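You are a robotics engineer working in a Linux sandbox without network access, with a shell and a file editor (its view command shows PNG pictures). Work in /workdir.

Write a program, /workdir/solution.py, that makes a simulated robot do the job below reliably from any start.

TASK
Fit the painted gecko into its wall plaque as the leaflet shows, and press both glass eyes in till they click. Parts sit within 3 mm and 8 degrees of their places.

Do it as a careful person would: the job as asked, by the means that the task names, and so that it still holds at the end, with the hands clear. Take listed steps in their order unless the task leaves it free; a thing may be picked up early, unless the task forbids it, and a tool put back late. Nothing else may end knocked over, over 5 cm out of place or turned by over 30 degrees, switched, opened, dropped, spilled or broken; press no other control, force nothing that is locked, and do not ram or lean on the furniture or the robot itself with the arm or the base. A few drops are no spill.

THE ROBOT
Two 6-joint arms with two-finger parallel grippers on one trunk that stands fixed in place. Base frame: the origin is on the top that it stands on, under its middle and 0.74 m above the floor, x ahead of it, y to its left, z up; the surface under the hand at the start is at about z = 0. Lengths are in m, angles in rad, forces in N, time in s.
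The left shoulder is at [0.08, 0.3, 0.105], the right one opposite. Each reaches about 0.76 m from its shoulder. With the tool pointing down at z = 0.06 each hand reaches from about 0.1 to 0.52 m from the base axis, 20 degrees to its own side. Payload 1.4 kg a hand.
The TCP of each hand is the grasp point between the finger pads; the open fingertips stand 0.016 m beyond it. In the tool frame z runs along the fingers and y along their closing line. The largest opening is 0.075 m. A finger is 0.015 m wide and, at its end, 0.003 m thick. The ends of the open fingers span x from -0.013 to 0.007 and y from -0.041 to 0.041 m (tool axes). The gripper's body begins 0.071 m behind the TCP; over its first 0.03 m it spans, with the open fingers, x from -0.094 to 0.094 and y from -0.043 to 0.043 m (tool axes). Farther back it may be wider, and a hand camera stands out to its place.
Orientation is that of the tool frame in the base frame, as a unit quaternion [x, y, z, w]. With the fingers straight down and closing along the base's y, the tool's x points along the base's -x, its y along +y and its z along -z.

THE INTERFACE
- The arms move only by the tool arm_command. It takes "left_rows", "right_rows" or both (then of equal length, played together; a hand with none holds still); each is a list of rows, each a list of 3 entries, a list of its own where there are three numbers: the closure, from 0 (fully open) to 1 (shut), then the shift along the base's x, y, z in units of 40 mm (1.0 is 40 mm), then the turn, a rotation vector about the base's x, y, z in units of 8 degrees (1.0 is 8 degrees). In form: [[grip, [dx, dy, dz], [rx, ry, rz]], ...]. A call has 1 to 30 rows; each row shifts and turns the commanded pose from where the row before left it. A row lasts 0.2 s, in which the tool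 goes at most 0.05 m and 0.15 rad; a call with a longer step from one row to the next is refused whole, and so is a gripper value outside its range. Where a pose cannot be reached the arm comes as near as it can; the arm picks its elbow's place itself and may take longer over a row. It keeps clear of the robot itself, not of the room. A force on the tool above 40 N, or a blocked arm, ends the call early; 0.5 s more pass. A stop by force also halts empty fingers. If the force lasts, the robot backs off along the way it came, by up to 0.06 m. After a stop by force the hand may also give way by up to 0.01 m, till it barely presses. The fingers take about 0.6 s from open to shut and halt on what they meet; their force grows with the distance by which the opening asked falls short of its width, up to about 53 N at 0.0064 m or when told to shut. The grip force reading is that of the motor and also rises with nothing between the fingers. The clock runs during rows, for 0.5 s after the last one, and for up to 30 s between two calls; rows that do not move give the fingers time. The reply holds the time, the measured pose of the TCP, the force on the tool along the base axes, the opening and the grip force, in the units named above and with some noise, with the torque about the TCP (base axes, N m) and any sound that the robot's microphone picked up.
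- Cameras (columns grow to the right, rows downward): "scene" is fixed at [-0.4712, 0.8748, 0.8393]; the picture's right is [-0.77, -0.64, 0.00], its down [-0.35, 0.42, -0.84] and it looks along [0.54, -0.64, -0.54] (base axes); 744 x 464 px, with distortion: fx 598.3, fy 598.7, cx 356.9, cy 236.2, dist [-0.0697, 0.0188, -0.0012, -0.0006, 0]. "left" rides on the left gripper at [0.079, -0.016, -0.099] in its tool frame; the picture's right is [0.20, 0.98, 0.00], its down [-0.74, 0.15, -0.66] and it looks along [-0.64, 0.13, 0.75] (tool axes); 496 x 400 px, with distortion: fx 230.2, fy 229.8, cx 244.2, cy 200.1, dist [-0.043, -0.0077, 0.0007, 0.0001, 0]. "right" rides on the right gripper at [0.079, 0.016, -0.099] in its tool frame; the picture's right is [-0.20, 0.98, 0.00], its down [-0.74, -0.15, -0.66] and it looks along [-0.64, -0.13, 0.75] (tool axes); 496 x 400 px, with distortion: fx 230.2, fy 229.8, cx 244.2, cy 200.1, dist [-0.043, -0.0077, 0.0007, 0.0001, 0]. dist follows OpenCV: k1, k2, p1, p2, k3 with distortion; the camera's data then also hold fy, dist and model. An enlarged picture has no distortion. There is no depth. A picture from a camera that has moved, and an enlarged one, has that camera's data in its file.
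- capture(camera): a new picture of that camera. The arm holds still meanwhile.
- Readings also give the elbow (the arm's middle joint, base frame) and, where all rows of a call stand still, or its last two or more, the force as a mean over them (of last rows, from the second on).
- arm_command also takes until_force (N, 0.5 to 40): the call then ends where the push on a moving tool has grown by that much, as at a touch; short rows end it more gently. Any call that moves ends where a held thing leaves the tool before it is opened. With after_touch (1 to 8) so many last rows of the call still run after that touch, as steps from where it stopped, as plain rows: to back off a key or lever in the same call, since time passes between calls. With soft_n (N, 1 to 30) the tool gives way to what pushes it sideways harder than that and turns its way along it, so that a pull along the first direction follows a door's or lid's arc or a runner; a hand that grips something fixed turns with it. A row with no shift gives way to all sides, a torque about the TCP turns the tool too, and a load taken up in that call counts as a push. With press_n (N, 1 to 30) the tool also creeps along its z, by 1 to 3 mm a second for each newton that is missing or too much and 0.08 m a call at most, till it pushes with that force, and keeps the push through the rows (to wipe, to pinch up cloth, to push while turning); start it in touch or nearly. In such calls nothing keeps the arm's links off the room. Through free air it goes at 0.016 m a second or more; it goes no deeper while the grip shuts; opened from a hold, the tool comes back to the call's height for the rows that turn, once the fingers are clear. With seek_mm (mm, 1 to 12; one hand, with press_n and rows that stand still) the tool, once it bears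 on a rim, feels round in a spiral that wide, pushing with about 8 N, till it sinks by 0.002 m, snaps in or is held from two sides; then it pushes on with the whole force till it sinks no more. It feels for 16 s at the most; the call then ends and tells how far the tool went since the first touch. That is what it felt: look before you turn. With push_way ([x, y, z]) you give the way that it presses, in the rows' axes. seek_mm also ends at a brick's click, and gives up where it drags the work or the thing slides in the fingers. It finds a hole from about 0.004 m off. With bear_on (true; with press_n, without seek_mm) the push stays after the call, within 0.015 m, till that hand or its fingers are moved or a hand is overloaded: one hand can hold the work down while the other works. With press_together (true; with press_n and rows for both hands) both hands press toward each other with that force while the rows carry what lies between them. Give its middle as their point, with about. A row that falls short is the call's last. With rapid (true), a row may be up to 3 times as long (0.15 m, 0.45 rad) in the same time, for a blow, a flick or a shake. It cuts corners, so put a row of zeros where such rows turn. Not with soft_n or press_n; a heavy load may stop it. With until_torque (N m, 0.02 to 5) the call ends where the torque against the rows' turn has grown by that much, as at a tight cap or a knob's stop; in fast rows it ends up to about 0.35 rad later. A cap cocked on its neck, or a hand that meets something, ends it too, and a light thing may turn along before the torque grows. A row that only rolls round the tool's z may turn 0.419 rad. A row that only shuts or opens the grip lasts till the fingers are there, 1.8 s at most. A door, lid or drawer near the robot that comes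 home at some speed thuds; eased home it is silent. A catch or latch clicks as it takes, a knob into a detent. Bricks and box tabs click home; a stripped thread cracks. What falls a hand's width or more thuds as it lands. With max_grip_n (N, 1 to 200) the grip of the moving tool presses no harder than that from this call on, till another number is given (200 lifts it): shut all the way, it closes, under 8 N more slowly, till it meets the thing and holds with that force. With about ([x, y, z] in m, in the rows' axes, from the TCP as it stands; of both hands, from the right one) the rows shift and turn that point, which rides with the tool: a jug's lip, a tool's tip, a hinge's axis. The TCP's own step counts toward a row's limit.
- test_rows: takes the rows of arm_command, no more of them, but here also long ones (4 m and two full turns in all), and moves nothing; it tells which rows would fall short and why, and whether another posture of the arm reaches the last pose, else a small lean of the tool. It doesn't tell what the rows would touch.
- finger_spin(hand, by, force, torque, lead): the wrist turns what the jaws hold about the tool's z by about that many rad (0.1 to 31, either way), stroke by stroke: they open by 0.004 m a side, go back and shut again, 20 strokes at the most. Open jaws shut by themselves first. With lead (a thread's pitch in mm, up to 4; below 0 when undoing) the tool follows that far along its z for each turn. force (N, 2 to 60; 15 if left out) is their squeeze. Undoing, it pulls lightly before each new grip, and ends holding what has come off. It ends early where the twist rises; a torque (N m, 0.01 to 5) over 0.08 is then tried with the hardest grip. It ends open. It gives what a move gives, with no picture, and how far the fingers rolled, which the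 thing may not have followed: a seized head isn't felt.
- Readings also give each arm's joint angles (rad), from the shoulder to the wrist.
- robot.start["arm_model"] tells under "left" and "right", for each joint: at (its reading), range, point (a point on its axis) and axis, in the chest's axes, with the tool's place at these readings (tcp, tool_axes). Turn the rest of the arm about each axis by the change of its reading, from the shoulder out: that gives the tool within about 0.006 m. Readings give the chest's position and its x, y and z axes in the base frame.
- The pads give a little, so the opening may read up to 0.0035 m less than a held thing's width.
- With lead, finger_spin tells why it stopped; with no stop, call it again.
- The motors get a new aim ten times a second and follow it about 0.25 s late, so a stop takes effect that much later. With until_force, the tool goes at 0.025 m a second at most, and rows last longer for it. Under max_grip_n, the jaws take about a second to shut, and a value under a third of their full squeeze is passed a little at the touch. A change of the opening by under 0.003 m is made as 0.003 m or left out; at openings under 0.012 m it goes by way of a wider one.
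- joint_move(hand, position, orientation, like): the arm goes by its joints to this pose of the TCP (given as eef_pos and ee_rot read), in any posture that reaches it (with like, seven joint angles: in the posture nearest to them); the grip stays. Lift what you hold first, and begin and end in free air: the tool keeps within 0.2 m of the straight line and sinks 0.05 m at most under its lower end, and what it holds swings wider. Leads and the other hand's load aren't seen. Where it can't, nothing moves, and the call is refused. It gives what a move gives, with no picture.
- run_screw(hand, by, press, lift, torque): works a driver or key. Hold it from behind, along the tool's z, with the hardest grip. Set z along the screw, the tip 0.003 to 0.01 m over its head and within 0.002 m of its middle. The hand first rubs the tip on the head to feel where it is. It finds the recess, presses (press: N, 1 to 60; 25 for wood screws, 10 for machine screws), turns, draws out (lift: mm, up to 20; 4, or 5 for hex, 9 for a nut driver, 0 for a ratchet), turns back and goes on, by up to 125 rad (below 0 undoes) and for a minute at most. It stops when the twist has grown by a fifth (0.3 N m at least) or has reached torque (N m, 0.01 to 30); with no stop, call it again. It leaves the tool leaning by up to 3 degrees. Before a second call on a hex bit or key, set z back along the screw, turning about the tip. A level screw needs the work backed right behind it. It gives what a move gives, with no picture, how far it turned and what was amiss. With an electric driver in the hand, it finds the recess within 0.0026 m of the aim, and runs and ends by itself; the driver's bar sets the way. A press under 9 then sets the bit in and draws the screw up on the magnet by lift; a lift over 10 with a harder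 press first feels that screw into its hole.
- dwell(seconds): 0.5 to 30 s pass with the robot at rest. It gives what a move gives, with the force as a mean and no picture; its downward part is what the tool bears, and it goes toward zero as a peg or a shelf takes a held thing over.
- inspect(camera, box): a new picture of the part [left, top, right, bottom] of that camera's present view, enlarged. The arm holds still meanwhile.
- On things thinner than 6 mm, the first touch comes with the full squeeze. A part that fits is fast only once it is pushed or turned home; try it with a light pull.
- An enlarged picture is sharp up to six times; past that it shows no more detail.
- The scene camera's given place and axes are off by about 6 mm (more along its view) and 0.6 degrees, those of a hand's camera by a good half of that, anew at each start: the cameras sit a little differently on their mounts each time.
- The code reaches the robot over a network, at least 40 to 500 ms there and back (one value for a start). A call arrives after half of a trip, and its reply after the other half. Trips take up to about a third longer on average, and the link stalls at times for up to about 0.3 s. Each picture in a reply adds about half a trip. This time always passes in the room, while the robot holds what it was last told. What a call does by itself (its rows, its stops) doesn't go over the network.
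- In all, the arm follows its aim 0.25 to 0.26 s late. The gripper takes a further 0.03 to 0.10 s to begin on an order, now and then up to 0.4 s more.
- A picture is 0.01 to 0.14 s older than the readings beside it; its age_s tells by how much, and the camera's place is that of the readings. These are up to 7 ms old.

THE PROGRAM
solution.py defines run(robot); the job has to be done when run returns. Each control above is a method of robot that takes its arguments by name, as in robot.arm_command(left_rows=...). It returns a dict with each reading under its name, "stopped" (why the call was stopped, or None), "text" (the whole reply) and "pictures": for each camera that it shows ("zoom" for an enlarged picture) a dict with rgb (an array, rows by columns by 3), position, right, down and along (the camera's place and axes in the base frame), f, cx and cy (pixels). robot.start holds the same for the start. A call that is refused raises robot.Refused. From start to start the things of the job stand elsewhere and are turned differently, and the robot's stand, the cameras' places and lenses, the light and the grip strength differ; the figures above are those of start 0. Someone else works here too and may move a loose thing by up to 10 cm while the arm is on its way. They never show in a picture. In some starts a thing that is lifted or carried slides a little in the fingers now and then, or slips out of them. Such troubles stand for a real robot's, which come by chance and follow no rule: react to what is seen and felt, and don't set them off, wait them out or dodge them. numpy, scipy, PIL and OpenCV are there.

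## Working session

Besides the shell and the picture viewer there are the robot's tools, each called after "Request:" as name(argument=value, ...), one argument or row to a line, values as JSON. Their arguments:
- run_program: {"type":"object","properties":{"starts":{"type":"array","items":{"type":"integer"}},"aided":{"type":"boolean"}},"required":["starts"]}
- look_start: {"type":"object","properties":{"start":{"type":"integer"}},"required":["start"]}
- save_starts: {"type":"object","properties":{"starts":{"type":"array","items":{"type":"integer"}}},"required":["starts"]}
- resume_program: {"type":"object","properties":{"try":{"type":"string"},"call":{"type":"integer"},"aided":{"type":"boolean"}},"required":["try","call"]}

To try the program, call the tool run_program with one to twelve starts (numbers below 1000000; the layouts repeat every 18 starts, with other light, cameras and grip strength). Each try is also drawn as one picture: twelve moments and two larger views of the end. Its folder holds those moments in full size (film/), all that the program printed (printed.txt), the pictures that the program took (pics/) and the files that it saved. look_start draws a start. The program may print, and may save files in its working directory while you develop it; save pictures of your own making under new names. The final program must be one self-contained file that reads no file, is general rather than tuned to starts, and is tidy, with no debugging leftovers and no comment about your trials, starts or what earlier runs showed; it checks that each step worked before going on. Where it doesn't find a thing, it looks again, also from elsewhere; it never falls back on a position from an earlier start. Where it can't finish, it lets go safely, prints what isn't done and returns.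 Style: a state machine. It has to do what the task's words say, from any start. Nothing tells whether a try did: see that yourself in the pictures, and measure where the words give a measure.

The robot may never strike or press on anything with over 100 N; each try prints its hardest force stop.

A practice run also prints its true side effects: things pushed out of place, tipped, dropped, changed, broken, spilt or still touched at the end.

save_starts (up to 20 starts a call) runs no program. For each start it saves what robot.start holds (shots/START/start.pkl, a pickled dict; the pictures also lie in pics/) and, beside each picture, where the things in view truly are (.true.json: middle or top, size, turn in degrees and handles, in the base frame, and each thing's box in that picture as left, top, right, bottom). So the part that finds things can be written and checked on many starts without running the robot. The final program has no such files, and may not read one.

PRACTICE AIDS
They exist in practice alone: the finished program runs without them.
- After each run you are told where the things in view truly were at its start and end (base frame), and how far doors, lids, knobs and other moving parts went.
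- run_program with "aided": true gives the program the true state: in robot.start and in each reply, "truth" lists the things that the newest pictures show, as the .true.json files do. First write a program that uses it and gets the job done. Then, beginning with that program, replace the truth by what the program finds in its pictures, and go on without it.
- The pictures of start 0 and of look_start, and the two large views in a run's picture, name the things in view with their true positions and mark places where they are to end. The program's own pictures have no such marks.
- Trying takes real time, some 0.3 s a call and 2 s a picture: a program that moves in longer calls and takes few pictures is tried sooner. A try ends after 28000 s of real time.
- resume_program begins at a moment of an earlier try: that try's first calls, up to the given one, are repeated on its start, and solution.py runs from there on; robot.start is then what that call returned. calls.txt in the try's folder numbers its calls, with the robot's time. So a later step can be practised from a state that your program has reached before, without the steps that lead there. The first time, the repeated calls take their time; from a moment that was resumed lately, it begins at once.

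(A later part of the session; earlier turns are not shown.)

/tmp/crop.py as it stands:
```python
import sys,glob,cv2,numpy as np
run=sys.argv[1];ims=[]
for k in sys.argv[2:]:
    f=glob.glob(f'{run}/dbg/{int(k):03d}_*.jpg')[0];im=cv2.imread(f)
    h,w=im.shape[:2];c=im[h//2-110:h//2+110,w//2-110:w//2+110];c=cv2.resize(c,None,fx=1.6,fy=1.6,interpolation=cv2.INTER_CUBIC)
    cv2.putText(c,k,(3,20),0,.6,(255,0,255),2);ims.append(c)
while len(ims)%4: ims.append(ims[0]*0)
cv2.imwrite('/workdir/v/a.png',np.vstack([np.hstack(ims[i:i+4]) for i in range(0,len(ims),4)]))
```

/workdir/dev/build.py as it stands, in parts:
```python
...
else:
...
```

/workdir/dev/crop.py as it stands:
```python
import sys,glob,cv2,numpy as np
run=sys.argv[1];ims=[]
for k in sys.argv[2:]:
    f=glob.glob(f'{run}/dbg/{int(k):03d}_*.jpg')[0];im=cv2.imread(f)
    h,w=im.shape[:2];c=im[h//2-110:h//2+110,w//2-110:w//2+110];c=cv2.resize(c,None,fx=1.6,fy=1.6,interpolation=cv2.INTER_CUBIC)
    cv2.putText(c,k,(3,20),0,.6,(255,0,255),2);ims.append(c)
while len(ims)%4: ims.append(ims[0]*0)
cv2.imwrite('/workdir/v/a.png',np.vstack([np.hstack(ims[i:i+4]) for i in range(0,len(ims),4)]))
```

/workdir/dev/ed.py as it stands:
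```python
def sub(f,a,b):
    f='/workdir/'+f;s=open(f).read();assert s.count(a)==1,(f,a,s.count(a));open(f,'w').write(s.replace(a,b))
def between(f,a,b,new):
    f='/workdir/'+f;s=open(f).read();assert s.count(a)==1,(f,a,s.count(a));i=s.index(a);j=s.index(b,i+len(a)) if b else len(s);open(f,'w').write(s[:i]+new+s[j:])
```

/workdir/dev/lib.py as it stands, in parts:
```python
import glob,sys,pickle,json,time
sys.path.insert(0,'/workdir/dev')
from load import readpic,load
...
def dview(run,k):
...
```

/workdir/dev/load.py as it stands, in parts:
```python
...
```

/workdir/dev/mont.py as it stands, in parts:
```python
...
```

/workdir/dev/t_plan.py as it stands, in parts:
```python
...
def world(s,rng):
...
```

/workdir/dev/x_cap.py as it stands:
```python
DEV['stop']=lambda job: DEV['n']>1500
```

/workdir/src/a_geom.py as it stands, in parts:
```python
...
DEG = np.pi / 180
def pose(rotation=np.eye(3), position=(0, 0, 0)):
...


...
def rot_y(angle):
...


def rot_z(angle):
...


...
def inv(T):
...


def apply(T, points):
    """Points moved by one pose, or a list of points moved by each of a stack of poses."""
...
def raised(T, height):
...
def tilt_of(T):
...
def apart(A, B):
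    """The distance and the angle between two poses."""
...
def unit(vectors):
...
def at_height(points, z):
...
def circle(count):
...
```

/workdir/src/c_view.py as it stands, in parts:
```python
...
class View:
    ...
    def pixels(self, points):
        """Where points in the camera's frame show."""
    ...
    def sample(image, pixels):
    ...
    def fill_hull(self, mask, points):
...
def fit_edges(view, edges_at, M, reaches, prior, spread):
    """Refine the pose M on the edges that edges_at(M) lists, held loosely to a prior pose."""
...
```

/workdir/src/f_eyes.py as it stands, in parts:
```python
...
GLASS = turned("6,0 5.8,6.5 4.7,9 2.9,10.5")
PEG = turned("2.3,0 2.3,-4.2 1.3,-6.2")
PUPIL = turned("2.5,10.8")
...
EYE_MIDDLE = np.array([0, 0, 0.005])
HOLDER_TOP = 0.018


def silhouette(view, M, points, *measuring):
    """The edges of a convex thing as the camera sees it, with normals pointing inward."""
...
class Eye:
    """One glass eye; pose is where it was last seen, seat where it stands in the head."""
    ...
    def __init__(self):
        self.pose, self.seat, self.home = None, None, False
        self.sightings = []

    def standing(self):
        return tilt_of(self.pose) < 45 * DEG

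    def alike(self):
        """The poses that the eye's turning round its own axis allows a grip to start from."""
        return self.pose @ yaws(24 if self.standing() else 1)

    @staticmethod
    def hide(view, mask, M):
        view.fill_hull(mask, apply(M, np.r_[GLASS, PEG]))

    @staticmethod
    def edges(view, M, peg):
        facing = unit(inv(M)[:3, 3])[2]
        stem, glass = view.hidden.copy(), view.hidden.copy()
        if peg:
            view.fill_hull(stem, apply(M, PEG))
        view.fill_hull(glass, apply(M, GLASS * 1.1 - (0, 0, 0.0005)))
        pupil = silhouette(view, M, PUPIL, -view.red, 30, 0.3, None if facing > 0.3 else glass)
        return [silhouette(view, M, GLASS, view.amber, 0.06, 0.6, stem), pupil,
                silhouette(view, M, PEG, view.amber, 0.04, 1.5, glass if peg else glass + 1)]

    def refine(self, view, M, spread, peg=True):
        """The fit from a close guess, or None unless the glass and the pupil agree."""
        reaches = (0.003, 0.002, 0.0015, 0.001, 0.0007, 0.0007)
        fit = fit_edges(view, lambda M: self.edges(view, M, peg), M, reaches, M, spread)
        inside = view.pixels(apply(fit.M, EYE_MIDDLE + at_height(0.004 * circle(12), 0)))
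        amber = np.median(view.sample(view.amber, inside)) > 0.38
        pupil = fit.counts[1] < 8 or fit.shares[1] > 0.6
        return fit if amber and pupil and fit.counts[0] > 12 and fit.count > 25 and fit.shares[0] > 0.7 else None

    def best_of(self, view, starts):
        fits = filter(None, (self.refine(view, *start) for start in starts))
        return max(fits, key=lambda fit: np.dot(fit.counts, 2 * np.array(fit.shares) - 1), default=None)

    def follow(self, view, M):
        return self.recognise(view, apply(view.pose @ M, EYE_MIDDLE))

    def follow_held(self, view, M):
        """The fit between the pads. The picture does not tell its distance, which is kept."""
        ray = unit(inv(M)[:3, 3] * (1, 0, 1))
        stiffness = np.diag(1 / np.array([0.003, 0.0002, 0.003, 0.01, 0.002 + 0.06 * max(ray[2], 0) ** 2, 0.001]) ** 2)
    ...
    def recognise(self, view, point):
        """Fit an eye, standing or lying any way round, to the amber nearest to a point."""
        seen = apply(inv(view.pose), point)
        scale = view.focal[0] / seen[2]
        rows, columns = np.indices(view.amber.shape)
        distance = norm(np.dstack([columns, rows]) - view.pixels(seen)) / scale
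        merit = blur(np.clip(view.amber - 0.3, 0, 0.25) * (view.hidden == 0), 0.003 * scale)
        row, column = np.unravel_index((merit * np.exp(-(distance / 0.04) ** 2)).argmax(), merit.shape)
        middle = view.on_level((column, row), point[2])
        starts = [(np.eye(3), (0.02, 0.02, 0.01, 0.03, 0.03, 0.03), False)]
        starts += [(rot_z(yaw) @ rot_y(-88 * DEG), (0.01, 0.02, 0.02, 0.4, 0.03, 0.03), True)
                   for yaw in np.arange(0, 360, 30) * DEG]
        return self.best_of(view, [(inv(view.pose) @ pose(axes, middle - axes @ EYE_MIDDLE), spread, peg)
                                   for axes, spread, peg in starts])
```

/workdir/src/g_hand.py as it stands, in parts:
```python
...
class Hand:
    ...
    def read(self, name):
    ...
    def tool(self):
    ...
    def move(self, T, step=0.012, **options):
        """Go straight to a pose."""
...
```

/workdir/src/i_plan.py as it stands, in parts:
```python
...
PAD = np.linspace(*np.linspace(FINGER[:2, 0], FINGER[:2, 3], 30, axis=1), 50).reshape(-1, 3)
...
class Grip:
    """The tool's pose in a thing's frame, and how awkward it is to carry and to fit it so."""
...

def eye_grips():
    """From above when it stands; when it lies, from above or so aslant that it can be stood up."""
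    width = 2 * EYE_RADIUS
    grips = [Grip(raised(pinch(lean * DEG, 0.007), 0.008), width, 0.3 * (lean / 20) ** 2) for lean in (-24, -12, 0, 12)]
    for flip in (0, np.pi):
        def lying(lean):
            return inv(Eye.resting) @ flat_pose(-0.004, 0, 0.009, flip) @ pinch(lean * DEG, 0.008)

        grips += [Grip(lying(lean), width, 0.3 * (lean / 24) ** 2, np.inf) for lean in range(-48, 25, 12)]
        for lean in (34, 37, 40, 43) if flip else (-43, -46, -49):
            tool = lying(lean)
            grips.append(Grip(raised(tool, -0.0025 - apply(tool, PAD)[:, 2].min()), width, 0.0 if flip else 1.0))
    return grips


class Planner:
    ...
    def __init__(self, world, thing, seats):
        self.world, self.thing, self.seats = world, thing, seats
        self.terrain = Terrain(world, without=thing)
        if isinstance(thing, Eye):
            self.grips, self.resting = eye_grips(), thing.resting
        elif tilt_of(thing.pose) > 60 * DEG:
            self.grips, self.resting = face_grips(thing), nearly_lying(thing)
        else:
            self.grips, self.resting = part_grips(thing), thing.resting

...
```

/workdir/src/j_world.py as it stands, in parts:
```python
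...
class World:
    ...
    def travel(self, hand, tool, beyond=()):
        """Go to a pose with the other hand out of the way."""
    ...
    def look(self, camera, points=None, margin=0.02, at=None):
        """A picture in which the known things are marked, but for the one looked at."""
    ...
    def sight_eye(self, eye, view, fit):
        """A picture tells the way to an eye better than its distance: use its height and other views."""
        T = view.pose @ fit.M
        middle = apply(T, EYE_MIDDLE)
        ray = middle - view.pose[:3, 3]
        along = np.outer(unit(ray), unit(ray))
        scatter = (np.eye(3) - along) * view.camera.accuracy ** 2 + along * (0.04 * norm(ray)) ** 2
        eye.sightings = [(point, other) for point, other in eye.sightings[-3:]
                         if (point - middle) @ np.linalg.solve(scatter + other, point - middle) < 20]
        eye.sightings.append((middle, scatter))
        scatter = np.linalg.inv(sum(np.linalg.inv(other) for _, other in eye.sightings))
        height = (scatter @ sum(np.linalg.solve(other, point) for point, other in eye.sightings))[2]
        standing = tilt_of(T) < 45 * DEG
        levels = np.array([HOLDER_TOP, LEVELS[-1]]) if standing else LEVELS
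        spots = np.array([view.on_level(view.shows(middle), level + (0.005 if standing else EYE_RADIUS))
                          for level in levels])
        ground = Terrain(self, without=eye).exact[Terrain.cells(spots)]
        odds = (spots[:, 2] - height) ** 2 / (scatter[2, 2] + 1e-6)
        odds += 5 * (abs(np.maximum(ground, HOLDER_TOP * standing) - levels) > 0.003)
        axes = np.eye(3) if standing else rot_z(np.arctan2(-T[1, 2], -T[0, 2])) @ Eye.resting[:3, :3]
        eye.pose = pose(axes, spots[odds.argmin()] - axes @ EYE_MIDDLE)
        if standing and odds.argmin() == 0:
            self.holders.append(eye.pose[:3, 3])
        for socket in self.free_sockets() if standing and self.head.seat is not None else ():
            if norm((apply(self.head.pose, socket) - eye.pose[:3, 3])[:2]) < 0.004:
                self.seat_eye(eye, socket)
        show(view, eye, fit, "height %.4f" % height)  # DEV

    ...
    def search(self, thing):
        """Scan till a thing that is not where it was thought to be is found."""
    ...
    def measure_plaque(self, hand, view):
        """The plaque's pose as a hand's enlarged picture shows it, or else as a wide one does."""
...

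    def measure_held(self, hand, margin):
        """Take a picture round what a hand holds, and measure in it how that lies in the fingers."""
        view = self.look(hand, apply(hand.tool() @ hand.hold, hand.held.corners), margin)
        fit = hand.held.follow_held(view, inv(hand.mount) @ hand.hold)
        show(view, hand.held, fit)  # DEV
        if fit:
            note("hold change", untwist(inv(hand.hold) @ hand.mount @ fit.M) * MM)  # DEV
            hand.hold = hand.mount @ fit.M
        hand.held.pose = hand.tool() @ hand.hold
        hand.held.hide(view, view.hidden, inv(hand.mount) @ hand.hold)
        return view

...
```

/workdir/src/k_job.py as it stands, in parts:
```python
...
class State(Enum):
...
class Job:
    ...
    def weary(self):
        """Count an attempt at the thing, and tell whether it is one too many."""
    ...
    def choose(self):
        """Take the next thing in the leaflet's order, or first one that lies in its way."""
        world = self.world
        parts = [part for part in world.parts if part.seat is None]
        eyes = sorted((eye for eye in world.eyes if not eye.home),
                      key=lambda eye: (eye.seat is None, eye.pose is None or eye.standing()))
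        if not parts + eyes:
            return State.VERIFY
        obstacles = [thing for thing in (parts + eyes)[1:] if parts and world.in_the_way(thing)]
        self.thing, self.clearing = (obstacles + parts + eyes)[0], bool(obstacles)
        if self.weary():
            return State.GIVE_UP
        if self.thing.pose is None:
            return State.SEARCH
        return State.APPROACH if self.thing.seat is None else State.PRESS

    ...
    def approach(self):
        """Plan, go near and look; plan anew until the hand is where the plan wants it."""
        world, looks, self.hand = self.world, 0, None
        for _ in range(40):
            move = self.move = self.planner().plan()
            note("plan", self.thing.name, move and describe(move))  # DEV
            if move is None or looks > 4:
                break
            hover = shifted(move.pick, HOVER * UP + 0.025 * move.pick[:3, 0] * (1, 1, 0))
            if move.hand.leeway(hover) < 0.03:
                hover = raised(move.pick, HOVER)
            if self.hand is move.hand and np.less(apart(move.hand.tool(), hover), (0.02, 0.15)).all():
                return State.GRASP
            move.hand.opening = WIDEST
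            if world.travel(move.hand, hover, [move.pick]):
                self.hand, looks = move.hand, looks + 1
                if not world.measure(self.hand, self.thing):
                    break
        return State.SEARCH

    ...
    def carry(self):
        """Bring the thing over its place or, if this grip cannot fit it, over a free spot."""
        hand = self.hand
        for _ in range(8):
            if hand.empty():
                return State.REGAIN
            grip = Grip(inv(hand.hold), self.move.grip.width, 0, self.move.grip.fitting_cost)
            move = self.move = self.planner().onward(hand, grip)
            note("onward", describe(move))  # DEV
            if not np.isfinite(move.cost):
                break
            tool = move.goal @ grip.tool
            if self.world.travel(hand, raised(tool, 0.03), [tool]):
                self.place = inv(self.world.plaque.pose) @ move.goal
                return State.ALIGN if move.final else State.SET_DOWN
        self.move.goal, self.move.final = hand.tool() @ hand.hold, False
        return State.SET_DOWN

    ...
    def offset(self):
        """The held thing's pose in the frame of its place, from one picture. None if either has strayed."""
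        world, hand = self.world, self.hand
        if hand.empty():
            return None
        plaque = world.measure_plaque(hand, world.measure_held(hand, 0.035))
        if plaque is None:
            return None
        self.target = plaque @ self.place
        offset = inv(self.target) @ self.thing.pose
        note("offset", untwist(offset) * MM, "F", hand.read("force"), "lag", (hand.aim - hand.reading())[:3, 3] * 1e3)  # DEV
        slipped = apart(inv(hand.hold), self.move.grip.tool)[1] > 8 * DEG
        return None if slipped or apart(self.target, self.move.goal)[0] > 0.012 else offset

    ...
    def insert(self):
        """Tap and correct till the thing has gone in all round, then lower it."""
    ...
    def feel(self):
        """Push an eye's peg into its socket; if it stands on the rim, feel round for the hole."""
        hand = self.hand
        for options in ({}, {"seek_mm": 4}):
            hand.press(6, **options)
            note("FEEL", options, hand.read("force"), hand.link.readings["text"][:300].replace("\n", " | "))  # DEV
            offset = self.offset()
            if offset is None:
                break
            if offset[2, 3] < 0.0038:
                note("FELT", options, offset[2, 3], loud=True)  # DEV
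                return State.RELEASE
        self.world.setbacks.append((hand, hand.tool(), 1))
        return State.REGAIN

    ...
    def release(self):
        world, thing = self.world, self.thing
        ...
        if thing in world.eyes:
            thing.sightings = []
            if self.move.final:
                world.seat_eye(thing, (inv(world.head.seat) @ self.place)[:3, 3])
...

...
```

```bash
cd /workdir; cat > /tmp/e8.py <<'EOF'
import sys; sys.path.insert(0,'/workdir/dev')
from ed import *
F='src/f_eyes.py'
between(F,"    @staticmethod\n    def edges(view, M, peg):","    def best_of(self, view, starts):",'''    @staticmethod
    def edges(view, M, peg):
        """The outlines of the glass, of the pupil where it borders on the glass, and of the peg."""
        def covered(points, mask):
            mask = mask.copy()
            view.fill_hull(mask, apply(M, points))
            return mask

        nothing = np.zeros_like(view.hidden)
        facing = unit(inv(M)[:3, 3])[2] > 0.15
        stem = covered(PEG, view.hidden) if peg else view.hidden
        glass = covered(GLASS * 1.1 - (0, 0, 0.0005), view.hidden)
        beyond = view.hidden | (1 - covered(GLASS * 0.94 + (0, 0, 0.0003), nothing))
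        return [silhouette(view, M, GLASS, view.amber, 0.06, 0.6, covered(PUPIL * (1.2, 1.2, 1), stem) if facing else stem),
                silhouette(view, M, PUPIL, -view.red, 20, 0.3, beyond if facing else 1 - nothing),
                silhouette(view, M, PEG, view.amber, 0.04, 1.5, glass if peg else 1 - nothing)]

    def refine(self, view, M, spread, peg=True):
        """The fit from a close guess, or None unless the glass and the pupil agree."""
        reaches = (0.003, 0.002, 0.0015, 0.001, 0.0007, 0.0007)
        fit = fit_edges(view, lambda M: self.edges(view, M, peg), M, reaches, M, spread)
        inside = view.pixels(apply(fit.M, EYE_MIDDLE + at_height(0.004 * circle(12), 0)))
        amber = np.median(view.sample(view.amber, inside)) > 0.38
        pupil = fit.counts[1] < 6 or fit.shares[1] > 0.6
        return fit if amber and pupil and fit.counts[0] > 12 and fit.count > 25 and fit.shares[0] > 0.7 else None

''')
EOF
cp src/f_eyes.py /tmp/f_eyes_old.py
cat > dev/t_eye2.py <<'EOF'
from lib import *
import re
if 'old' in sys.argv: exec(open('/tmp/f_eyes_old.py').read())
runs=[a for a in sys.argv[1:] if a.startswith('runs')]
class E(Eye):
    def best_of(self, view, starts):
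        self.fits=[f for f in (self.refine(view,*s) for s in starts) if f]
        return Eye.best_of(self,view,starts)
eye=E();sc=lambda f:np.dot(f.counts,2*np.array(f.shares)-1)
for r in runs:
    for l in open(r+'/log.txt'):
        m=re.search(r'saw (\d+) eye .*height \S+ \[(\S+) (\S+) (\S+)\] yaw (\S+) tilt (\S+)',l)
        if not m: continue
        k=int(m[1]);v=dview(r,k);p=np.array([float(m[2]),float(m[3]),.008 if float(m[6])>45 else .023]);f=eye.recognise(v,p)
        if not f: print(r[5:],k,'NONE');continue
        ax=lambda f:(v.pose@f.M)[:3,2]
        others=[g for g in eye.fits if ax(g)@ax(f)<.85];o=max(others,key=sc) if others else None
        print(r[5:],k,'yaw %4.0f tilt %3.0f'%(np.arctan2(ax(f)[1],ax(f)[0])/DEG,tilt_of(v.pose@f.M)/DEG),'sc %.0f'%sc(f),[int(c) for c in f.counts],np.round(f.shares,2),'| other',*(('%.0f'%sc(o),[int(c) for c in o.counts],np.round(o.shares,2)) if o else ()))
EOF
python3 /tmp/e8.py; python3 dev/t_eye2.py runs/012_start2 runs/012_start1 runs/011_start6 runs/011_start1
```

```text
012_start2 18 yaw -147 tilt   6 sc 70 [60, 12, 0] [0.98 1.   0.  ] | other 56 [66, 0, 0] [0.92 0.   0.  ]
012_start2 19 yaw   81 tilt  89 sc 45 [63, 0, 0] [0.86 0.   0.  ] | other 15 [61, 0, 16] [0.75 0.   0.  ]
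012_start2 102 yaw   81 tilt  83 sc 70 [51, 10, 9] [1. 1. 1.] | other 28 [62, 0, 16] [0.77 0.   0.31]
012_start2 103 yaw   82 tilt  82 sc 62 [50, 10, 10] [1.  1.  0.6] | other 35 [52, 5, 18] [0.87 1.   0.28]
012_start2 104 yaw   79 tilt  84 sc 71 [51, 7, 17] [0.98 1.   0.94] | other 41 [52, 5, 18] [0.98 1.   0.11]
012_start2 105 yaw   80 tilt  83 sc 70 [50, 10, 10] [1. 1. 1.] | other 26 [62, 0, 18] [0.77 0.   0.28]
012_start2 106 yaw   80 tilt  85 sc 75 [51, 6, 18] [1. 1. 1.] | other 43 [51, 6, 18] [0.94 1.   0.28]
012_start2 107 yaw   80 tilt  83 sc 70 [50, 10, 10] [1. 1. 1.] | other 28 [62, 0, 16] [0.79 0.   0.25]
012_start2 108 yaw   80 tilt  83 sc 76 [52, 7, 17] [1. 1. 1.] | other 47 [52, 7, 18] [0.94 1.   0.33]
012_start2 109 yaw   83 tilt  86 sc 71 [51, 8, 16] [0.96 1.   1.  ] | other 42 [59, 9, 0] [0.8  0.89 0.  ]
012_start2 110 yaw   80 tilt  83 sc 69 [50, 10, 9] [1. 1. 1.] | other 27 [62, 0, 15] [0.81 0.   0.13]
012_start2 111 yaw   80 tilt  85 sc 73 [51, 4, 18] [1. 1. 1.] | other 42 [52, 6, 18] [0.92 1.   0.28]
012_start2 112 yaw   80 tilt  83 sc 70 [50, 10, 10] [1. 1. 1.] | other 23 [51, 6, 18] [0.84 1.   0.  ]
012_start2 113 yaw   79 tilt  85 sc 72 [51, 5, 18] [0.98 1.   1.  ] | other 41 [51, 3, 19] [0.96 1.   0.26]
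012_start2 114 yaw   80 tilt  83 sc 70 [50, 10, 10] [1. 1. 1.] | other 22 [62, 0, 16] [0.77 0.   0.12]
012_start2 115 yaw   83 tilt  87 sc 58 [50, 10, 10] [0.88 1.   1.  ] | other 30 [62, 0, 8] [0.77 0.   0.25]
012_start2 116 yaw   80 tilt  83 sc 70 [50, 11, 9] [1. 1. 1.] | other 24 [62, 0, 16] [0.77 0.   0.19]
012_start2 117 yaw   82 tilt  80 sc 64 [50, 10, 8] [1.   1.   0.75] | other 42 [51, 5, 18] [0.88 1.   0.44]
012_start2 118 yaw   80 tilt  88 sc 78 [59, 0, 23] [1.   0.   0.91] | other 47 [63, 0, 0] [0.87 0.   0.  ]
012_start2 119 yaw   80 tilt  83 sc 69 [51, 10, 8] [1. 1. 1.] | other 33 [62, 0, 15] [0.81 0.   0.33]
012_start2 120 yaw   80 tilt  85 sc 73 [50, 5, 18] [1. 1. 1.] | other 34 [51, 5, 18] [0.9  1.   0.17]
012_start2 121 yaw   80 tilt  83 sc 70 [50, 10, 10] [1. 1. 1.] | other 24 [62, 0, 18] [0.74 0.   0.33]
012_start2 122 yaw   80 tilt  84 sc 76 [51, 7, 18] [1. 1. 1.] | other 39 [52, 5, 18] [0.96 1.   0.11]
012_start2 124 yaw   83 tilt  86 sc 70 [50, 8, 16] [0.96 1.   1.  ] | other 33 [58, 9, 0] [0.72 0.89 0.  ]
012_start2 125 yaw   80 tilt  83 sc 70 [50, 10, 10] [1. 1. 1.] | other 24 [62, 0, 16] [0.77 0.   0.19]
012_start2 126 yaw   80 tilt  85 sc 72 [50, 4, 18] [1. 1. 1.] | other 38 [52, 3, 19] [0.94 1.   0.21]
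012_start2 127 yaw   80 tilt  83 sc 70 [50, 10, 10] [1. 1. 1.] | other 25 [62, 0, 17] [0.74 0.   0.35]
012_start2 128 yaw   80 tilt  83 sc 75 [51, 7, 17] [1. 1. 1.] | other 40 [51, 5, 18] [0.94 1.   0.22]
012_start2 129 yaw   80 tilt  83 sc 70 [50, 10, 10] [1. 1. 1.] | other 24 [61, 0, 19] [0.75 0.   0.32]
012_start2 130 yaw   83 tilt  86 sc 63 [51, 10, 10] [0.92 1.   1.  ] | other 21 [62, 0, 11] [0.74 0.   0.09]
012_start2 131 yaw   80 tilt  83 sc 69 [50, 10, 9] [1. 1. 1.] | other 18 [62, 0, 16] [0.77 0.   0.  ]
012_start2 132 yaw   81 tilt  84 sc 65 [50, 10, 11] [1.   1.   0.73] | other 45 [51, 3, 19] [0.9  1.   0.53]
012_start2 133 yaw   78 tilt  90 sc 75 [61, 0, 22] [1.   0.   0.82] | other 46 [52, 14, 0] [0.83 0.93 0.  ]
012_start2 134 yaw   80 tilt  83 sc 67 [50, 11, 8] [0.98 1.   1.  ] | other 24 [62, 0, 16] [0.79 0.   0.12]
012_start2 135 yaw   82 tilt  80 sc 65 [50, 10, 9] [1.   1.   0.78] | other 39 [52, 3, 18] [0.9  1.   0.33]
012_start2 138 yaw  120 tilt  84 sc 71 [50, 10, 11] [1. 1. 1.] | other 32 [62, 0, 16] [0.82 0.   0.25]
012_start2 139 yaw  120 tilt  81 sc 75 [51, 7, 17] [1. 1. 1.] | other 32 [50, 6, 18] [0.92 1.   0.06]
012_start2 140 yaw  119 tilt  82 sc 83 [61, 0, 22] [1. 0. 1.] | other 17 [61, 0, 22] [0.8  0.   0.05]
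012_start2 141 yaw  120 tilt  84 sc 81 [60, 0, 21] [1. 0. 1.] | other 18 [61, 0, 23] [0.8  0.   0.09]
012_start1 18 yaw -124 tilt   5 sc 82 [63, 19, 0] [1. 1. 0.] | other 55 [62, 0, 3] [0.97 0.   0.  ]
012_start1 19 yaw  142 tilt  87 sc 61 [61, 0, 0] [1. 0. 0.] | other 10 [59, 0, 21] [0.76 0.   0.  ]
012_start1 110 yaw  144 tilt  91 sc 82 [61, 0, 21] [1. 0. 1.] | other 15 [61, 0, 22] [0.75 0.   0.14]
012_start1 111 yaw  142 tilt  84 sc 81 [61, 0, 20] [1. 0. 1.] | other 16 [60, 0, 22] [0.82 0.   0.  ]
011_start6 22 yaw   82 tilt  89 sc 57 [65, 0, 0] [0.94 0.   0.  ] | other 17 [61, 0, 20] [0.72 0.   0.25]
011_start6 46 yaw  175 tilt   3 sc 71 [59, 22, 0] [0.92 1.   0.  ] | other 42 [61, 0, 9] [0.89 0.   0.22]
011_start6 67 yaw   83 tilt  84 sc 81 [60, 0, 23] [0.98 0.   1.  ] | other 25 [51, 10, 10] [0.76 0.9  0.  ]
011_start6 68 yaw   83 tilt  83 sc 80 [60, 0, 22] [0.98 0.   1.  ] | other 17 [61, 0, 20] [0.8 0.  0. ]
011_start6 95 yaw   19 tilt  94 sc 41 [62, 0, 5] [0.87 0.   0.  ] | other 28 [62, 0, 12] [0.82 0.   0.  ]
011_start6 96 yaw  -64 tilt 107 sc 53 [62, 0, 19] [0.97 0.   0.37] | other 19 [61, 0, 18] [0.77 0.   0.11]
011_start6 97 yaw  -54 tilt  86 sc 38 [61, 0, 7] [0.87 0.   0.  ] | other 18 [60, 0, 22] [0.83 0.   0.  ]
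011_start6 98 yaw  -65 tilt  87 sc 44 [61, 0, 11] [0.93 0.   0.09] | other 18 [61, 0, 21] [0.75 0.   0.19]
011_start6 99 yaw  -52 tilt  87 sc 37 [61, 0, 6] [0.85 0.   0.  ] | other 19 [62, 0, 17] [0.79 0.   0.  ]
011_start6 100 yaw  -59 tilt  93 sc 49 [63, 0, 0] [0.89 0.   0.  ] | other 12 [61, 0, 23] [0.79 0.   0.  ]
011_start6 101 yaw  -64 tilt  89 sc 42 [61, 0, 9] [0.92 0.   0.  ] | other 19 [62, 0, 15] [0.77 0.   0.  ]
011_start6 102 yaw  -53 tilt  87 sc 37 [61, 0, 6] [0.85 0.   0.  ] | other 20 [62, 0, 18] [0.81 0.   0.  ]
011_start6 103 yaw  -60 tilt  91 sc 44 [62, 0, 6] [0.9 0.  0. ] | other 12 [61, 0, 23] [0.77 0.   0.04]
011_start6 104 yaw  -56 tilt  85 sc 33 [61, 0, 8] [0.84 0.   0.  ] | other 22 [62, 0, 16] [0.81 0.   0.  ]
011_start6 105 yaw  -66 tilt  87 sc 39 [57, 0, 12] [0.95 0.   0.  ] | other 28 [51, 0, 11] [0.88 0.   0.  ]
011_start6 106 yaw  -51 tilt 103 sc 31 [69, 0, 0] [0.72 0.   0.  ] | other 13 [62, 0, 17] [0.74 0.   0.  ]
011_start6 107 yaw  -67 tilt  92 sc 53 [62, 0, 9] [1. 0. 0.] | other 40 [51, 9, 12] [0.98 0.67 0.  ]
011_start6 108 yaw  -55 tilt  96 sc 53 [61, 0, 18] [0.95 0.   0.44] | other 31 [52, 8, 15] [0.88 0.62 0.13]
011_start6 109 yaw  -63 tilt  89 sc 43 [61, 0, 8] [0.92 0.   0.  ] | other 14 [61, 0, 23] [0.8 0.  0. ]
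011_start6 110 yaw  -52 tilt 100 sc 38 [66, 0, 0] [0.79 0.   0.  ] | other 21 [62, 0, 17] [0.81 0.   0.  ]
011_start6 111 yaw  -49 tilt  89 sc 32 [62, 0, 8] [0.82 0.   0.  ] | other 20 [62, 0, 16] [0.79 0.   0.  ]
011_start6 112 yaw  -58 tilt  90 sc 40 [62, 0, 8] [0.89 0.   0.  ] | other 10 [61, 0, 23] [0.77 0.   0.  ]
011_start6 113 yaw  -66 tilt  90 sc 26 [62, 0, 6] [0.76 0.   0.  ] | other 17 [61, 0, 20] [0.79 0.   0.05]
011_start6 114 yaw  -60 tilt  93 sc 40 [61, 0, 9] [0.9 0.  0. ] | other 14 [61, 0, 23] [0.8 0.  0. ]
011_start6 115 yaw  -56 tilt  91 sc 38 [61, 0, 3] [0.84 0.   0.  ] | other 21 [62, 0, 17] [0.81 0.   0.  ]
011_start6 116 yaw  -61 tilt  89 sc 42 [61, 0, 9] [0.92 0.   0.  ] | other 12 [61, 0, 23] [0.79 0.   0.  ]
011_start6 117 yaw  -64 tilt  89 sc 42 [61, 0, 9] [0.92 0.   0.  ] | other 20 [62, 0, 14] [0.77 0.   0.  ]
011_start6 118 yaw  -54 tilt  96 sc 40 [64, 0, 0] [0.81 0.   0.  ] | other 20 [61, 0, 17] [0.8 0.  0. ]
011_start6 119 yaw  -64 tilt  88 sc 40 [61, 0, 9] [0.9 0.  0. ] | other 11 [61, 0, 22] [0.74 0.   0.09]
011_start6 120 yaw  -52 tilt 101 sc 36 [66, 0, 0] [0.77 0.   0.  ] | other 21 [61, 0, 20] [0.82 0.   0.05]
011_start6 121 yaw  -63 tilt  91 sc 46 [61, 0, 9] [0.95 0.   0.  ] | other 6 [61, 0, 23] [0.74 0.   0.  ]
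011_start6 122 yaw  -53 tilt 100 sc 36 [66, 0, 0] [0.77 0.   0.  ] | other 21 [62, 0, 17] [0.81 0.   0.  ]
011_start6 123 yaw  -53 tilt  88 sc 35 [61, 0, 8] [0.85 0.   0.  ] | other 22 [61, 0, 17] [0.82 0.   0.  ]
011_start6 124 yaw  -62 tilt  93 sc 40 [61, 0, 9] [0.9 0.  0. ] | other 7 [60, 0, 19] [0.72 0.   0.  ]
011_start6 125 yaw  -55 tilt 101 sc 36 [66, 0, 0] [0.77 0.   0.  ] | other 18 [61, 0, 17] [0.79 0.   0.  ]
011_start6 126 yaw  -64 tilt  90 sc 38 [61, 0, 11] [0.89 0.   0.09] | other 8 [61, 0, 21] [0.74 0.   0.  ]
011_start6 127 yaw  -52 tilt 100 sc 39 [65, 0, 0] [0.8 0.  0. ] | other 23 [62, 0, 15] [0.81 0.   0.  ]
011_start6 128 yaw  -60 tilt  93 sc 48 [62, 0, 0] [0.89 0.   0.  ] | other 8 [61, 0, 23] [0.75 0.   0.  ]
011_start6 129 yaw  -66 tilt  90 sc 43 [61, 0, 8] [0.92 0.   0.  ] | other 20 [62, 0, 16] [0.79 0.   0.  ]
011_start6 130 yaw  -52 tilt 100 sc 39 [65, 0, 0] [0.8 0.  0. ] | other 16 [61, 0, 15] [0.75 0.   0.  ]
011_start6 131 yaw  -65 tilt  89 sc 45 [61, 0, 8] [0.93 0.   0.  ] | other 10 [61, 0, 21] [0.72 0.   0.1 ]
011_start6 132 yaw  -55 tilt 101 sc 35 [67, 0, 0] [0.76 0.   0.  ] | other 21 [62, 0, 17] [0.81 0.   0.  ]
011_start6 133 yaw  -62 tilt  90 sc 43 [61, 0, 8] [0.92 0.   0.  ] | other 12 [61, 0, 23] [0.79 0.   0.  ]
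011_start6 134 yaw  -52 tilt 100 sc 40 [66, 0, 0] [0.8 0.  0. ] | other 20 [61, 0, 17] [0.8 0.  0. ]
011_start6 135 yaw  -58 tilt  88 sc 35 [62, 0, 7] [0.84 0.   0.  ] | other 20 [62, 0, 16] [0.79 0.   0.  ]
011_start6 136 yaw  -56 tilt 101 sc 37 [67, 0, 0] [0.78 0.   0.  ] | other 18 [62, 0, 16] [0.77 0.   0.  ]
011_start6 137 yaw  -61 tilt  91 sc 41 [62, 0, 9] [0.9 0.  0. ] | other 10 [61, 0, 23] [0.77 0.   0.  ]
011_start6 138 yaw  -53 tilt  96 sc 39 [65, 0, 0] [0.8 0.  0. ] | other 19 [62, 0, 17] [0.79 0.   0.  ]
011_start6 139 yaw  -63 tilt  90 sc 44 [61, 0, 9] [0.93 0.   0.  ] | other 12 [61, 0, 23] [0.79 0.   0.  ]
011_start6 140 yaw  -54 tilt 102 sc 33 [69, 0, 0] [0.74 0.   0.  ] | other 23 [61, 0, 16] [0.82 0.   0.  ]
011_start6 141 yaw  -67 tilt  90 sc 42 [61, 0, 9] [0.92 0.   0.  ] | other 16 [62, 0, 16] [0.76 0.   0.  ]
011_start6 142 yaw  -51 tilt 100 sc 31 [69, 0, 0] [0.72 0.   0.  ] | other 17 [61, 0, 16] [0.77 0.   0.  ]
011_start6 143 yaw  -65 tilt  90 sc 51 [61, 0, 10] [1. 0. 0.] | other 14 [51, 5, 18] [0.76 1.   0.  ]
011_start6 144 yaw  -58 tilt  93 sc 41 [63, 0, 0] [0.83 0.   0.  ] | other 24 [62, 0, 16] [0.82 0.   0.  ]
011_start6 145 yaw  -61 tilt  90 sc 41 [61, 0, 8] [0.9 0.  0. ] | other 10 [61, 0, 23] [0.77 0.   0.  ]
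011_start6 146 yaw  -54 tilt  96 sc 39 [65, 0, 0] [0.8 0.  0. ] | other 21 [62, 0, 17] [0.81 0.   0.  ]
011_start1 18 yaw -127 tilt   7 sc 72 [60, 12, 0] [1. 1. 0.] | other 53 [65, 0, 0] [0.91 0.   0.  ]
011_start1 23 yaw  140 tilt  88 sc 64 [62, 0, 14] [0.9 0.  1. ] | other
011_start1 39 yaw -172 tilt  84 sc 74 [51, 5, 18] [1. 1. 1.] | other 32 [51, 8, 15] [0.88 1.   0.  ]
011_start1 40 yaw -175 tilt  83 sc 81 [60, 0, 21] [1. 0. 1.] | other 19 [61, 0, 22] [0.77 0.   0.18]
011_start1 41 yaw -175 tilt  84 sc 81 [60, 0, 21] [1. 0. 1.] | other 22 [61, 0, 23] [0.79 0.   0.22]
011_start1 42 yaw -174 tilt  86 sc 92 [67, 25, 0] [1. 1. 0.] | other 68 [68, 0, 0] [1. 0. 0.]
011_start1 43 yaw -173 tilt  86 sc 92 [66, 26, 0] [1. 1. 0.] | other 67 [67, 0, 0] [1. 0. 0.]
011_start1 44 yaw -168 tilt  92 sc 58 [39, 0, 21] [1.   0.   0.95] | other 7 [33, 0, 12] [0.79 0.   0.  ]
011_start1 45 yaw -169 tilt  83 sc 73 [51, 4, 18] [1. 1. 1.] | other 19 [61, 0, 22] [0.8  0.   0.09]
011_start1 47 yaw  174 tilt  86 sc 76 [57, 19, 0] [1. 1. 0.] | other 57 [62, 0, 1] [0.95 0.   1.  ]
011_start1 48 yaw  170 tilt  83 sc 81 [60, 0, 21] [1. 0. 1.] | other 17 [61, 0, 22] [0.8  0.   0.05]
011_start1 49 yaw  170 tilt  86 sc 81 [60, 0, 21] [1. 0. 1.] | other 28 [61, 0, 15] [0.82 0.   0.13]
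011_start1 58 yaw -143 tilt  94 sc 77 [61, 0, 18] [0.98 0.   1.  ] | other 7 [51, 2, 18] [0.76 0.   0.  ]
011_start1 59 yaw -143 tilt  85 sc 83 [60, 0, 23] [1. 0. 1.] | other 14 [61, 0, 21] [0.79 0.   0.  ]
011_start1 60 yaw -145 tilt  81 sc 81 [60, 0, 21] [1. 0. 1.] | other 13 [60, 0, 23] [0.8 0.  0. ]
011_start1 63 yaw -121 tilt  83 sc 80 [60, 0, 22] [1.   0.   0.95] | other 44 [52, 13, 3] [0.92 0.62 0.  ]
011_start1 64 yaw -122 tilt  84 sc 83 [60, 0, 23] [1. 0. 1.] | other 28 [51, 11, 6] [0.78 0.73 0.  ]
011_start1 65 yaw -123 tilt  81 sc 82 [60, 0, 22] [1. 0. 1.] | other 13 [60, 0, 21] [0.78 0.   0.  ]
```

```bash
cd /workdir; python3 dev/crop.py runs/011_start6 95 96 97 100 107 108 110 143;  grep -A3 "saw 09[5-9]" runs/011_start6/log.txt | cut -c1-150 | head -40
```

```text
270 t369   saw 095 eye [0.90 0.00] height 0.0042 [0.3385 0.2277 0.0049] yaw -160.2 tilt 97.4 [62 0 6]
270 t369 == CHOOSE eye
270 t369 == APPROACH eye
270 t369 plan eye left stop(0.32,0.28) c11.8 lean0 w12 gap2
--
273 t374   saw 096 eye [1.00 0.00] height 0.0062 [0.3291 0.2306 0.0161] yaw 111.6 tilt 106.8 [61 0 19]
273 t374 plan eye left stop(0.32,0.28) c11.8 lean0 w12 gap2
274 t374 go left [0.3254 0.2525 0.0618] 1
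276 t379   saw 097 eye [0.87 0.00] height 0.0064 [0.3350 0.2350 0.0092] yaw 130.9 tilt 87.3 [61 0 7]
276 t379 plan eye left stop(0.32,0.28) c11.7 lean0 w12 gap2
277 t379 go left [0.3233 0.2499 0.0618] 3
279 t383   saw 098 eye [0.97 0.00] height 0.0066 [0.3365 0.2329 0.0058] yaw 111.3 tilt 86.7 [61 0 9]
279 t383 plan eye left stop(0.32,0.28) c11.8 lean0 w12 gap2
280 t383 go left [0.3276 0.2528 0.0618] 3
282 t387   saw 099 eye [0.85 0.00] height 0.0061 [0.3349 0.2342 0.0076] yaw 131.3 tilt 87.3 [61 0 6]
282 t387 plan eye left stop(0.32,0.28) c11.8 lean0 w12 gap2
283 t387 go left [0.3221 0.2499 0.0618] 3
285 t391   saw 100 eye [0.92 0.00] height 0.0071 [0.3341 0.2353 0.0091] yaw 118.3 tilt 88.2 [61 0 8]
```

View /workdir/v/a.png

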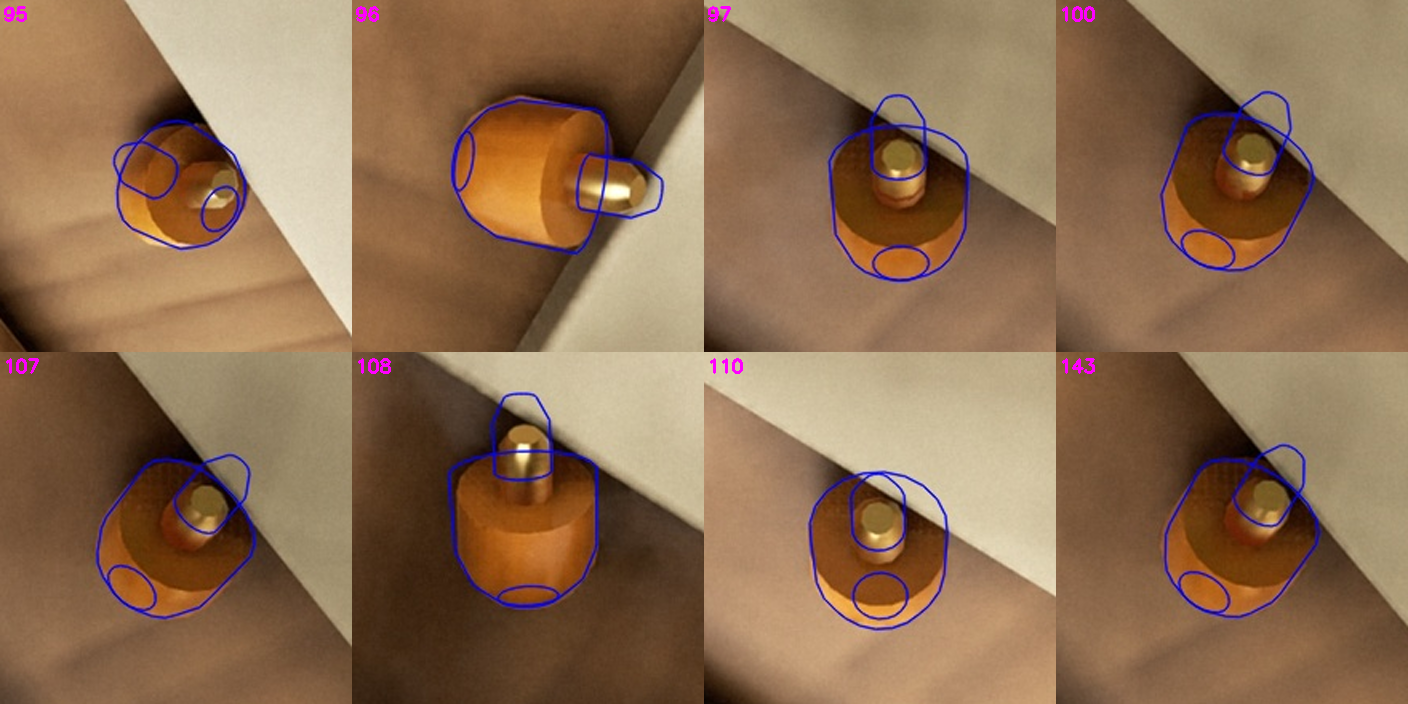

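```bash
cd /workdir; cat > /tmp/e9.py <<'EOF'
import sys; sys.path.insert(0,'/workdir/dev')
from ed import *
F='src/f_eyes.py';J='src/k_job.py';W='src/j_world.py';P='src/i_plan.py'
sub(F,'''        starts += [(rot_z(yaw) @ rot_y(-88 * DEG), (0.01, 0.02, 0.02, 0.4, 0.03, 0.03), True)
                   for yaw in np.arange(0, 360, 30) * DEG]
''','''        starts += [(rot_z(yaw * DEG) @ rot_y(-tilt * DEG), (0.01, 0.02, 0.02, 0.4, 0.03, 0.03), True)
                   for tilt in (88, 115) for yaw in range(0, 360, 30)]
''')
sub(W,'''        axes = np.eye(3) if standing else rot_z(np.arctan2(-T[1, 2], -T[0, 2])) @ Eye.resting[:3, :3]
''','''        axes = np.eye(3) if standing else rot_z(np.arctan2(-T[1, 2], -T[0, 2])) @ Eye.resting[:3, :3]
        eye.propped = view.camera is not self.scene and tilt_of(T) > 103 * DEG
''')
sub(F,"        self.sightings = []\n","        self.sightings = []\n        self.propped = False  # whether it lies with its peg up on something\n")
sub(P,"def eye_grips():","def eye_grips(eye):")
sub(P,"            grips.append(Grip(raised(tool, -0.0025 - apply(tool, PAD)[:, 2].min()), width, 0.0 if flip else 1.0))\n",
"            tool = raised(tool, -0.0025 - apply(tool, PAD)[:, 2].min())\n            grips.append(Grip(tool, width, 0.0 if flip else 1.0, np.inf if eye.propped else 0))\n")
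sub(P,"eye_grips(), thing.resting","eye_grips(thing), thing.resting")
sub(J,'''        plaque = world.measure_plaque(hand, world.measure_held(hand, 0.035))
        if plaque is None:
            return None
        self.target = plaque @ self.place
''','''        view = world.measure_held(hand, 0.03, self.move.goal)
        if self.target is None or unit(view.pose[:3, 3] - self.target[:3, 3])[2] > 0.25:  # not too flat a view
            plaque = world.measure_plaque(hand, view)
            if plaque is None:
                return None
            self.target = plaque @ self.place
''')
sub(J,'''            if self.world.travel(hand, raised(tool, 0.03), [tool]):
                self.place = inv(self.world.plaque.pose) @ move.goal
''','''            if self.world.travel(hand, raised(tool, 0.04), [tool]):
                self.place, self.target = inv(self.world.plaque.pose) @ move.goal, None
''')
sub(J,'''        if self.weary():
            return State.GIVE_UP
        if world.measure_plaque''','''        if self.weary():
            return State.GIVE_UP
        self.move.grip.fitting_cost += 1
        if world.measure_plaque''')
sub(J,"        self.world.setbacks.append((hand, hand.tool(), 1))\n        return State.REGAIN","        return State.REGAIN")
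sub(W,'''    def measure_held(self, hand, margin):
        """Take a picture round what a hand holds, and measure in it how that lies in the fingers."""
        view = self.look(hand, apply(hand.tool() @ hand.hold, hand.held.corners), margin)
''','''    def measure_held(self, hand, margin, *places):
        """Take a picture round what a hand holds and its places; measure how it lies in the fingers."""
        poses = np.array([hand.tool() @ hand.hold, *places])
        view = self.look(hand, apply(poses, hand.held.corners).reshape(-1, 3), margin)
''')
sub(J,'''            if self.hand is move.hand and np.less(apart(move.hand.tool(), hover), (0.02, 0.15)).all():''','''            if self.hand is move.hand and np.less(apart(move.hand.tool(), hover), (0.02, 0.1 + 0.05 * looks)).all():''')
EOF
python3 /tmp/e9.py; python3 dev/t_eye2.py runs/011_start6 runs/012_start2 | awk '{print $1,$2,$4,$6,$8}' | sed 's/01._start//' | paste - - - - - ; grep -n "CHOOSE" runs/012_start1/log.txt | sed -n 9,16p; ls runs/012_start1/state | tail -75 | head -12; sed -n '368,373p' runs/012_start1/calls.txt | cut -c1-150; wc -l runs/012_start1/calls.txt
```

```text
6 22 82 89 57	6 46 175 3 71	6 67 83 84 81	6 68 83 97 82	6 95 12 110 46
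6 96 -53 121 72	6 97 -62 133 54	6 98 -54 114 52	6 99 -63 134 46	6 100 -55 113 51
6 101 -55 114 46	6 102 -72 138 48	6 103 -55 113 53	6 104 -56 108 48	6 105 -54 131 49
6 106 -31 124 38	6 107 -54 116 60	6 108 -54 117 71	6 109 -54 115 52	6 110 -52 100 38
6 111 -54 111 41	6 112 -55 115 54	6 113 -18 115 38	6 114 -55 116 52	6 115 -36 127 43
6 116 -56 113 51	6 117 -56 111 46	6 118 -27 121 45	6 119 -55 115 55	6 120 -27 121 40
6 121 -55 115 54	6 122 -53 100 36	6 123 -55 112 38	6 124 -55 115 52	6 125 -21 118 43
6 126 -55 115 52	6 127 -27 120 44	6 128 -55 113 53	6 129 -56 112 47	6 130 -27 121 40
6 131 -61 104 51	6 132 -28 121 46	6 133 -55 115 52	6 134 -52 100 40	6 135 -54 111 41
6 136 -56 101 37	6 137 -55 113 50	6 138 -28 122 43	6 139 -55 113 53	6 140 -54 108 36
6 141 -56 112 49	6 142 -52 108 32	6 143 -53 116 59	6 144 -26 118 42	6 145 -55 115 52
6 146 -54 96 39	2 18 -147 6 70	2 19 81 89 45	2 102 81 83 70	2 103 81 86 69
2 104 78 111 75	2 105 80 84 71	2 106 80 85 75	2 107 80 84 71	2 108 80 83 76
2 109 83 86 71	2 110 80 84 70	2 111 80 85 73	2 112 80 84 72	2 113 77 112 77
2 114 80 85 71	2 115 82 88 63	2 116 80 84 72	2 117 80 86 73	2 118 80 89 80
2 119 80 84 70	2 120 78 110 75	2 121 80 85 72	2 122 80 84 76	2 124 83 86 70
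2 125 80 84 73	2 126 80 85 72	2 127 80 84 72	2 128 80 83 75	2 129 80 85 72
2 130 83 86 63	2 131 80 83 69	2 132 80 86 72	2 133 78 90 75	2 134 80 84 70
2 135 81 84 71	2 138 120 84 71	2 139 120 81 75	2 140 119 82 83	2 141 122 101 82
383:289 t336 == CHOOSE right front leg
423:318 t366 == CHOOSE left hind leg
451:339 t389 == CHOOSE right hind leg
502:370 t421 == CHOOSE right hind leg
0313_RELEASE.pkl
0317_CHECK.pkl
0318_APPROACH.pkl
0318_CHOOSE.pkl
0335_SEARCH.pkl
0339_APPROACH.pkl
0339_CHOOSE.pkl
0345_GRASP.pkl
0352_CARRY.pkl
0354_ALIGN.pkl
0358_INSERT.pkl
0365_RELEASE.pkl
368 419.5 s arm_command
369 420.9 s arm_command
370 421.0 s inspect
371 421.4 s test_rows
372 427.4 s arm_command
373 427.5 s inspect
539 runs/012_start1/calls.txt
```

```bash
cd /workdir; cat > /tmp/e10.py <<'EOF'
import sys; sys.path.insert(0,'/workdir/dev')
from ed import *
F='src/f_eyes.py';J='src/k_job.py';W='src/j_world.py';P='src/i_plan.py'
sub(F,'''        fits = filter(None, (self.refine(view, *start) for start in starts))
        return max(fits, key=lambda fit: np.dot(fit.counts, 2 * np.array(fit.shares) - 1), default=None)
''','''        def merit(fit):
            return np.dot(fit.counts, 2 * np.array(fit.shares) - 1) - 8 * (tilt_of(view.pose @ fit.M) > PROPPED)

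        return max(filter(None, (self.refine(view, *start) for start in starts)), key=merit, default=None)
''')
sub(F,"HOLDER_TOP = 0.018\n","HOLDER_TOP = 0.018\nPROPPED = 103 * DEG  # tilted further, an eye lies with its peg up on something\n")
sub(F,"        self.propped = False  # whether it lies with its peg up on something\n","")
sub(F,"        self.sightings = []\n","        self.sightings, self.propped = [], False\n")
sub(W,"        eye.propped = view.camera is not self.scene and tilt_of(T) > 103 * DEG\n","        eye.propped |= view.camera is not self.scene and tilt_of(T) > PROPPED\n")
sub(J,"            thing.sightings = []\n","            thing.sightings, thing.propped = [], False\n")
EOF
python3 /tmp/e10.py; echo "Eye.propped=False" >> dev/x_cap.py; ls runs/012_start1/state | grep ^037; python3 dev/build.py dev dev/x_cap.py runs/012_start1/state/0370_CHOOSE.pkl
```

```text
0370_APPROACH.pkl
0370_CHOOSE.pkl
0373_GRASP.pkl
2406 lines 337938 bytes
```

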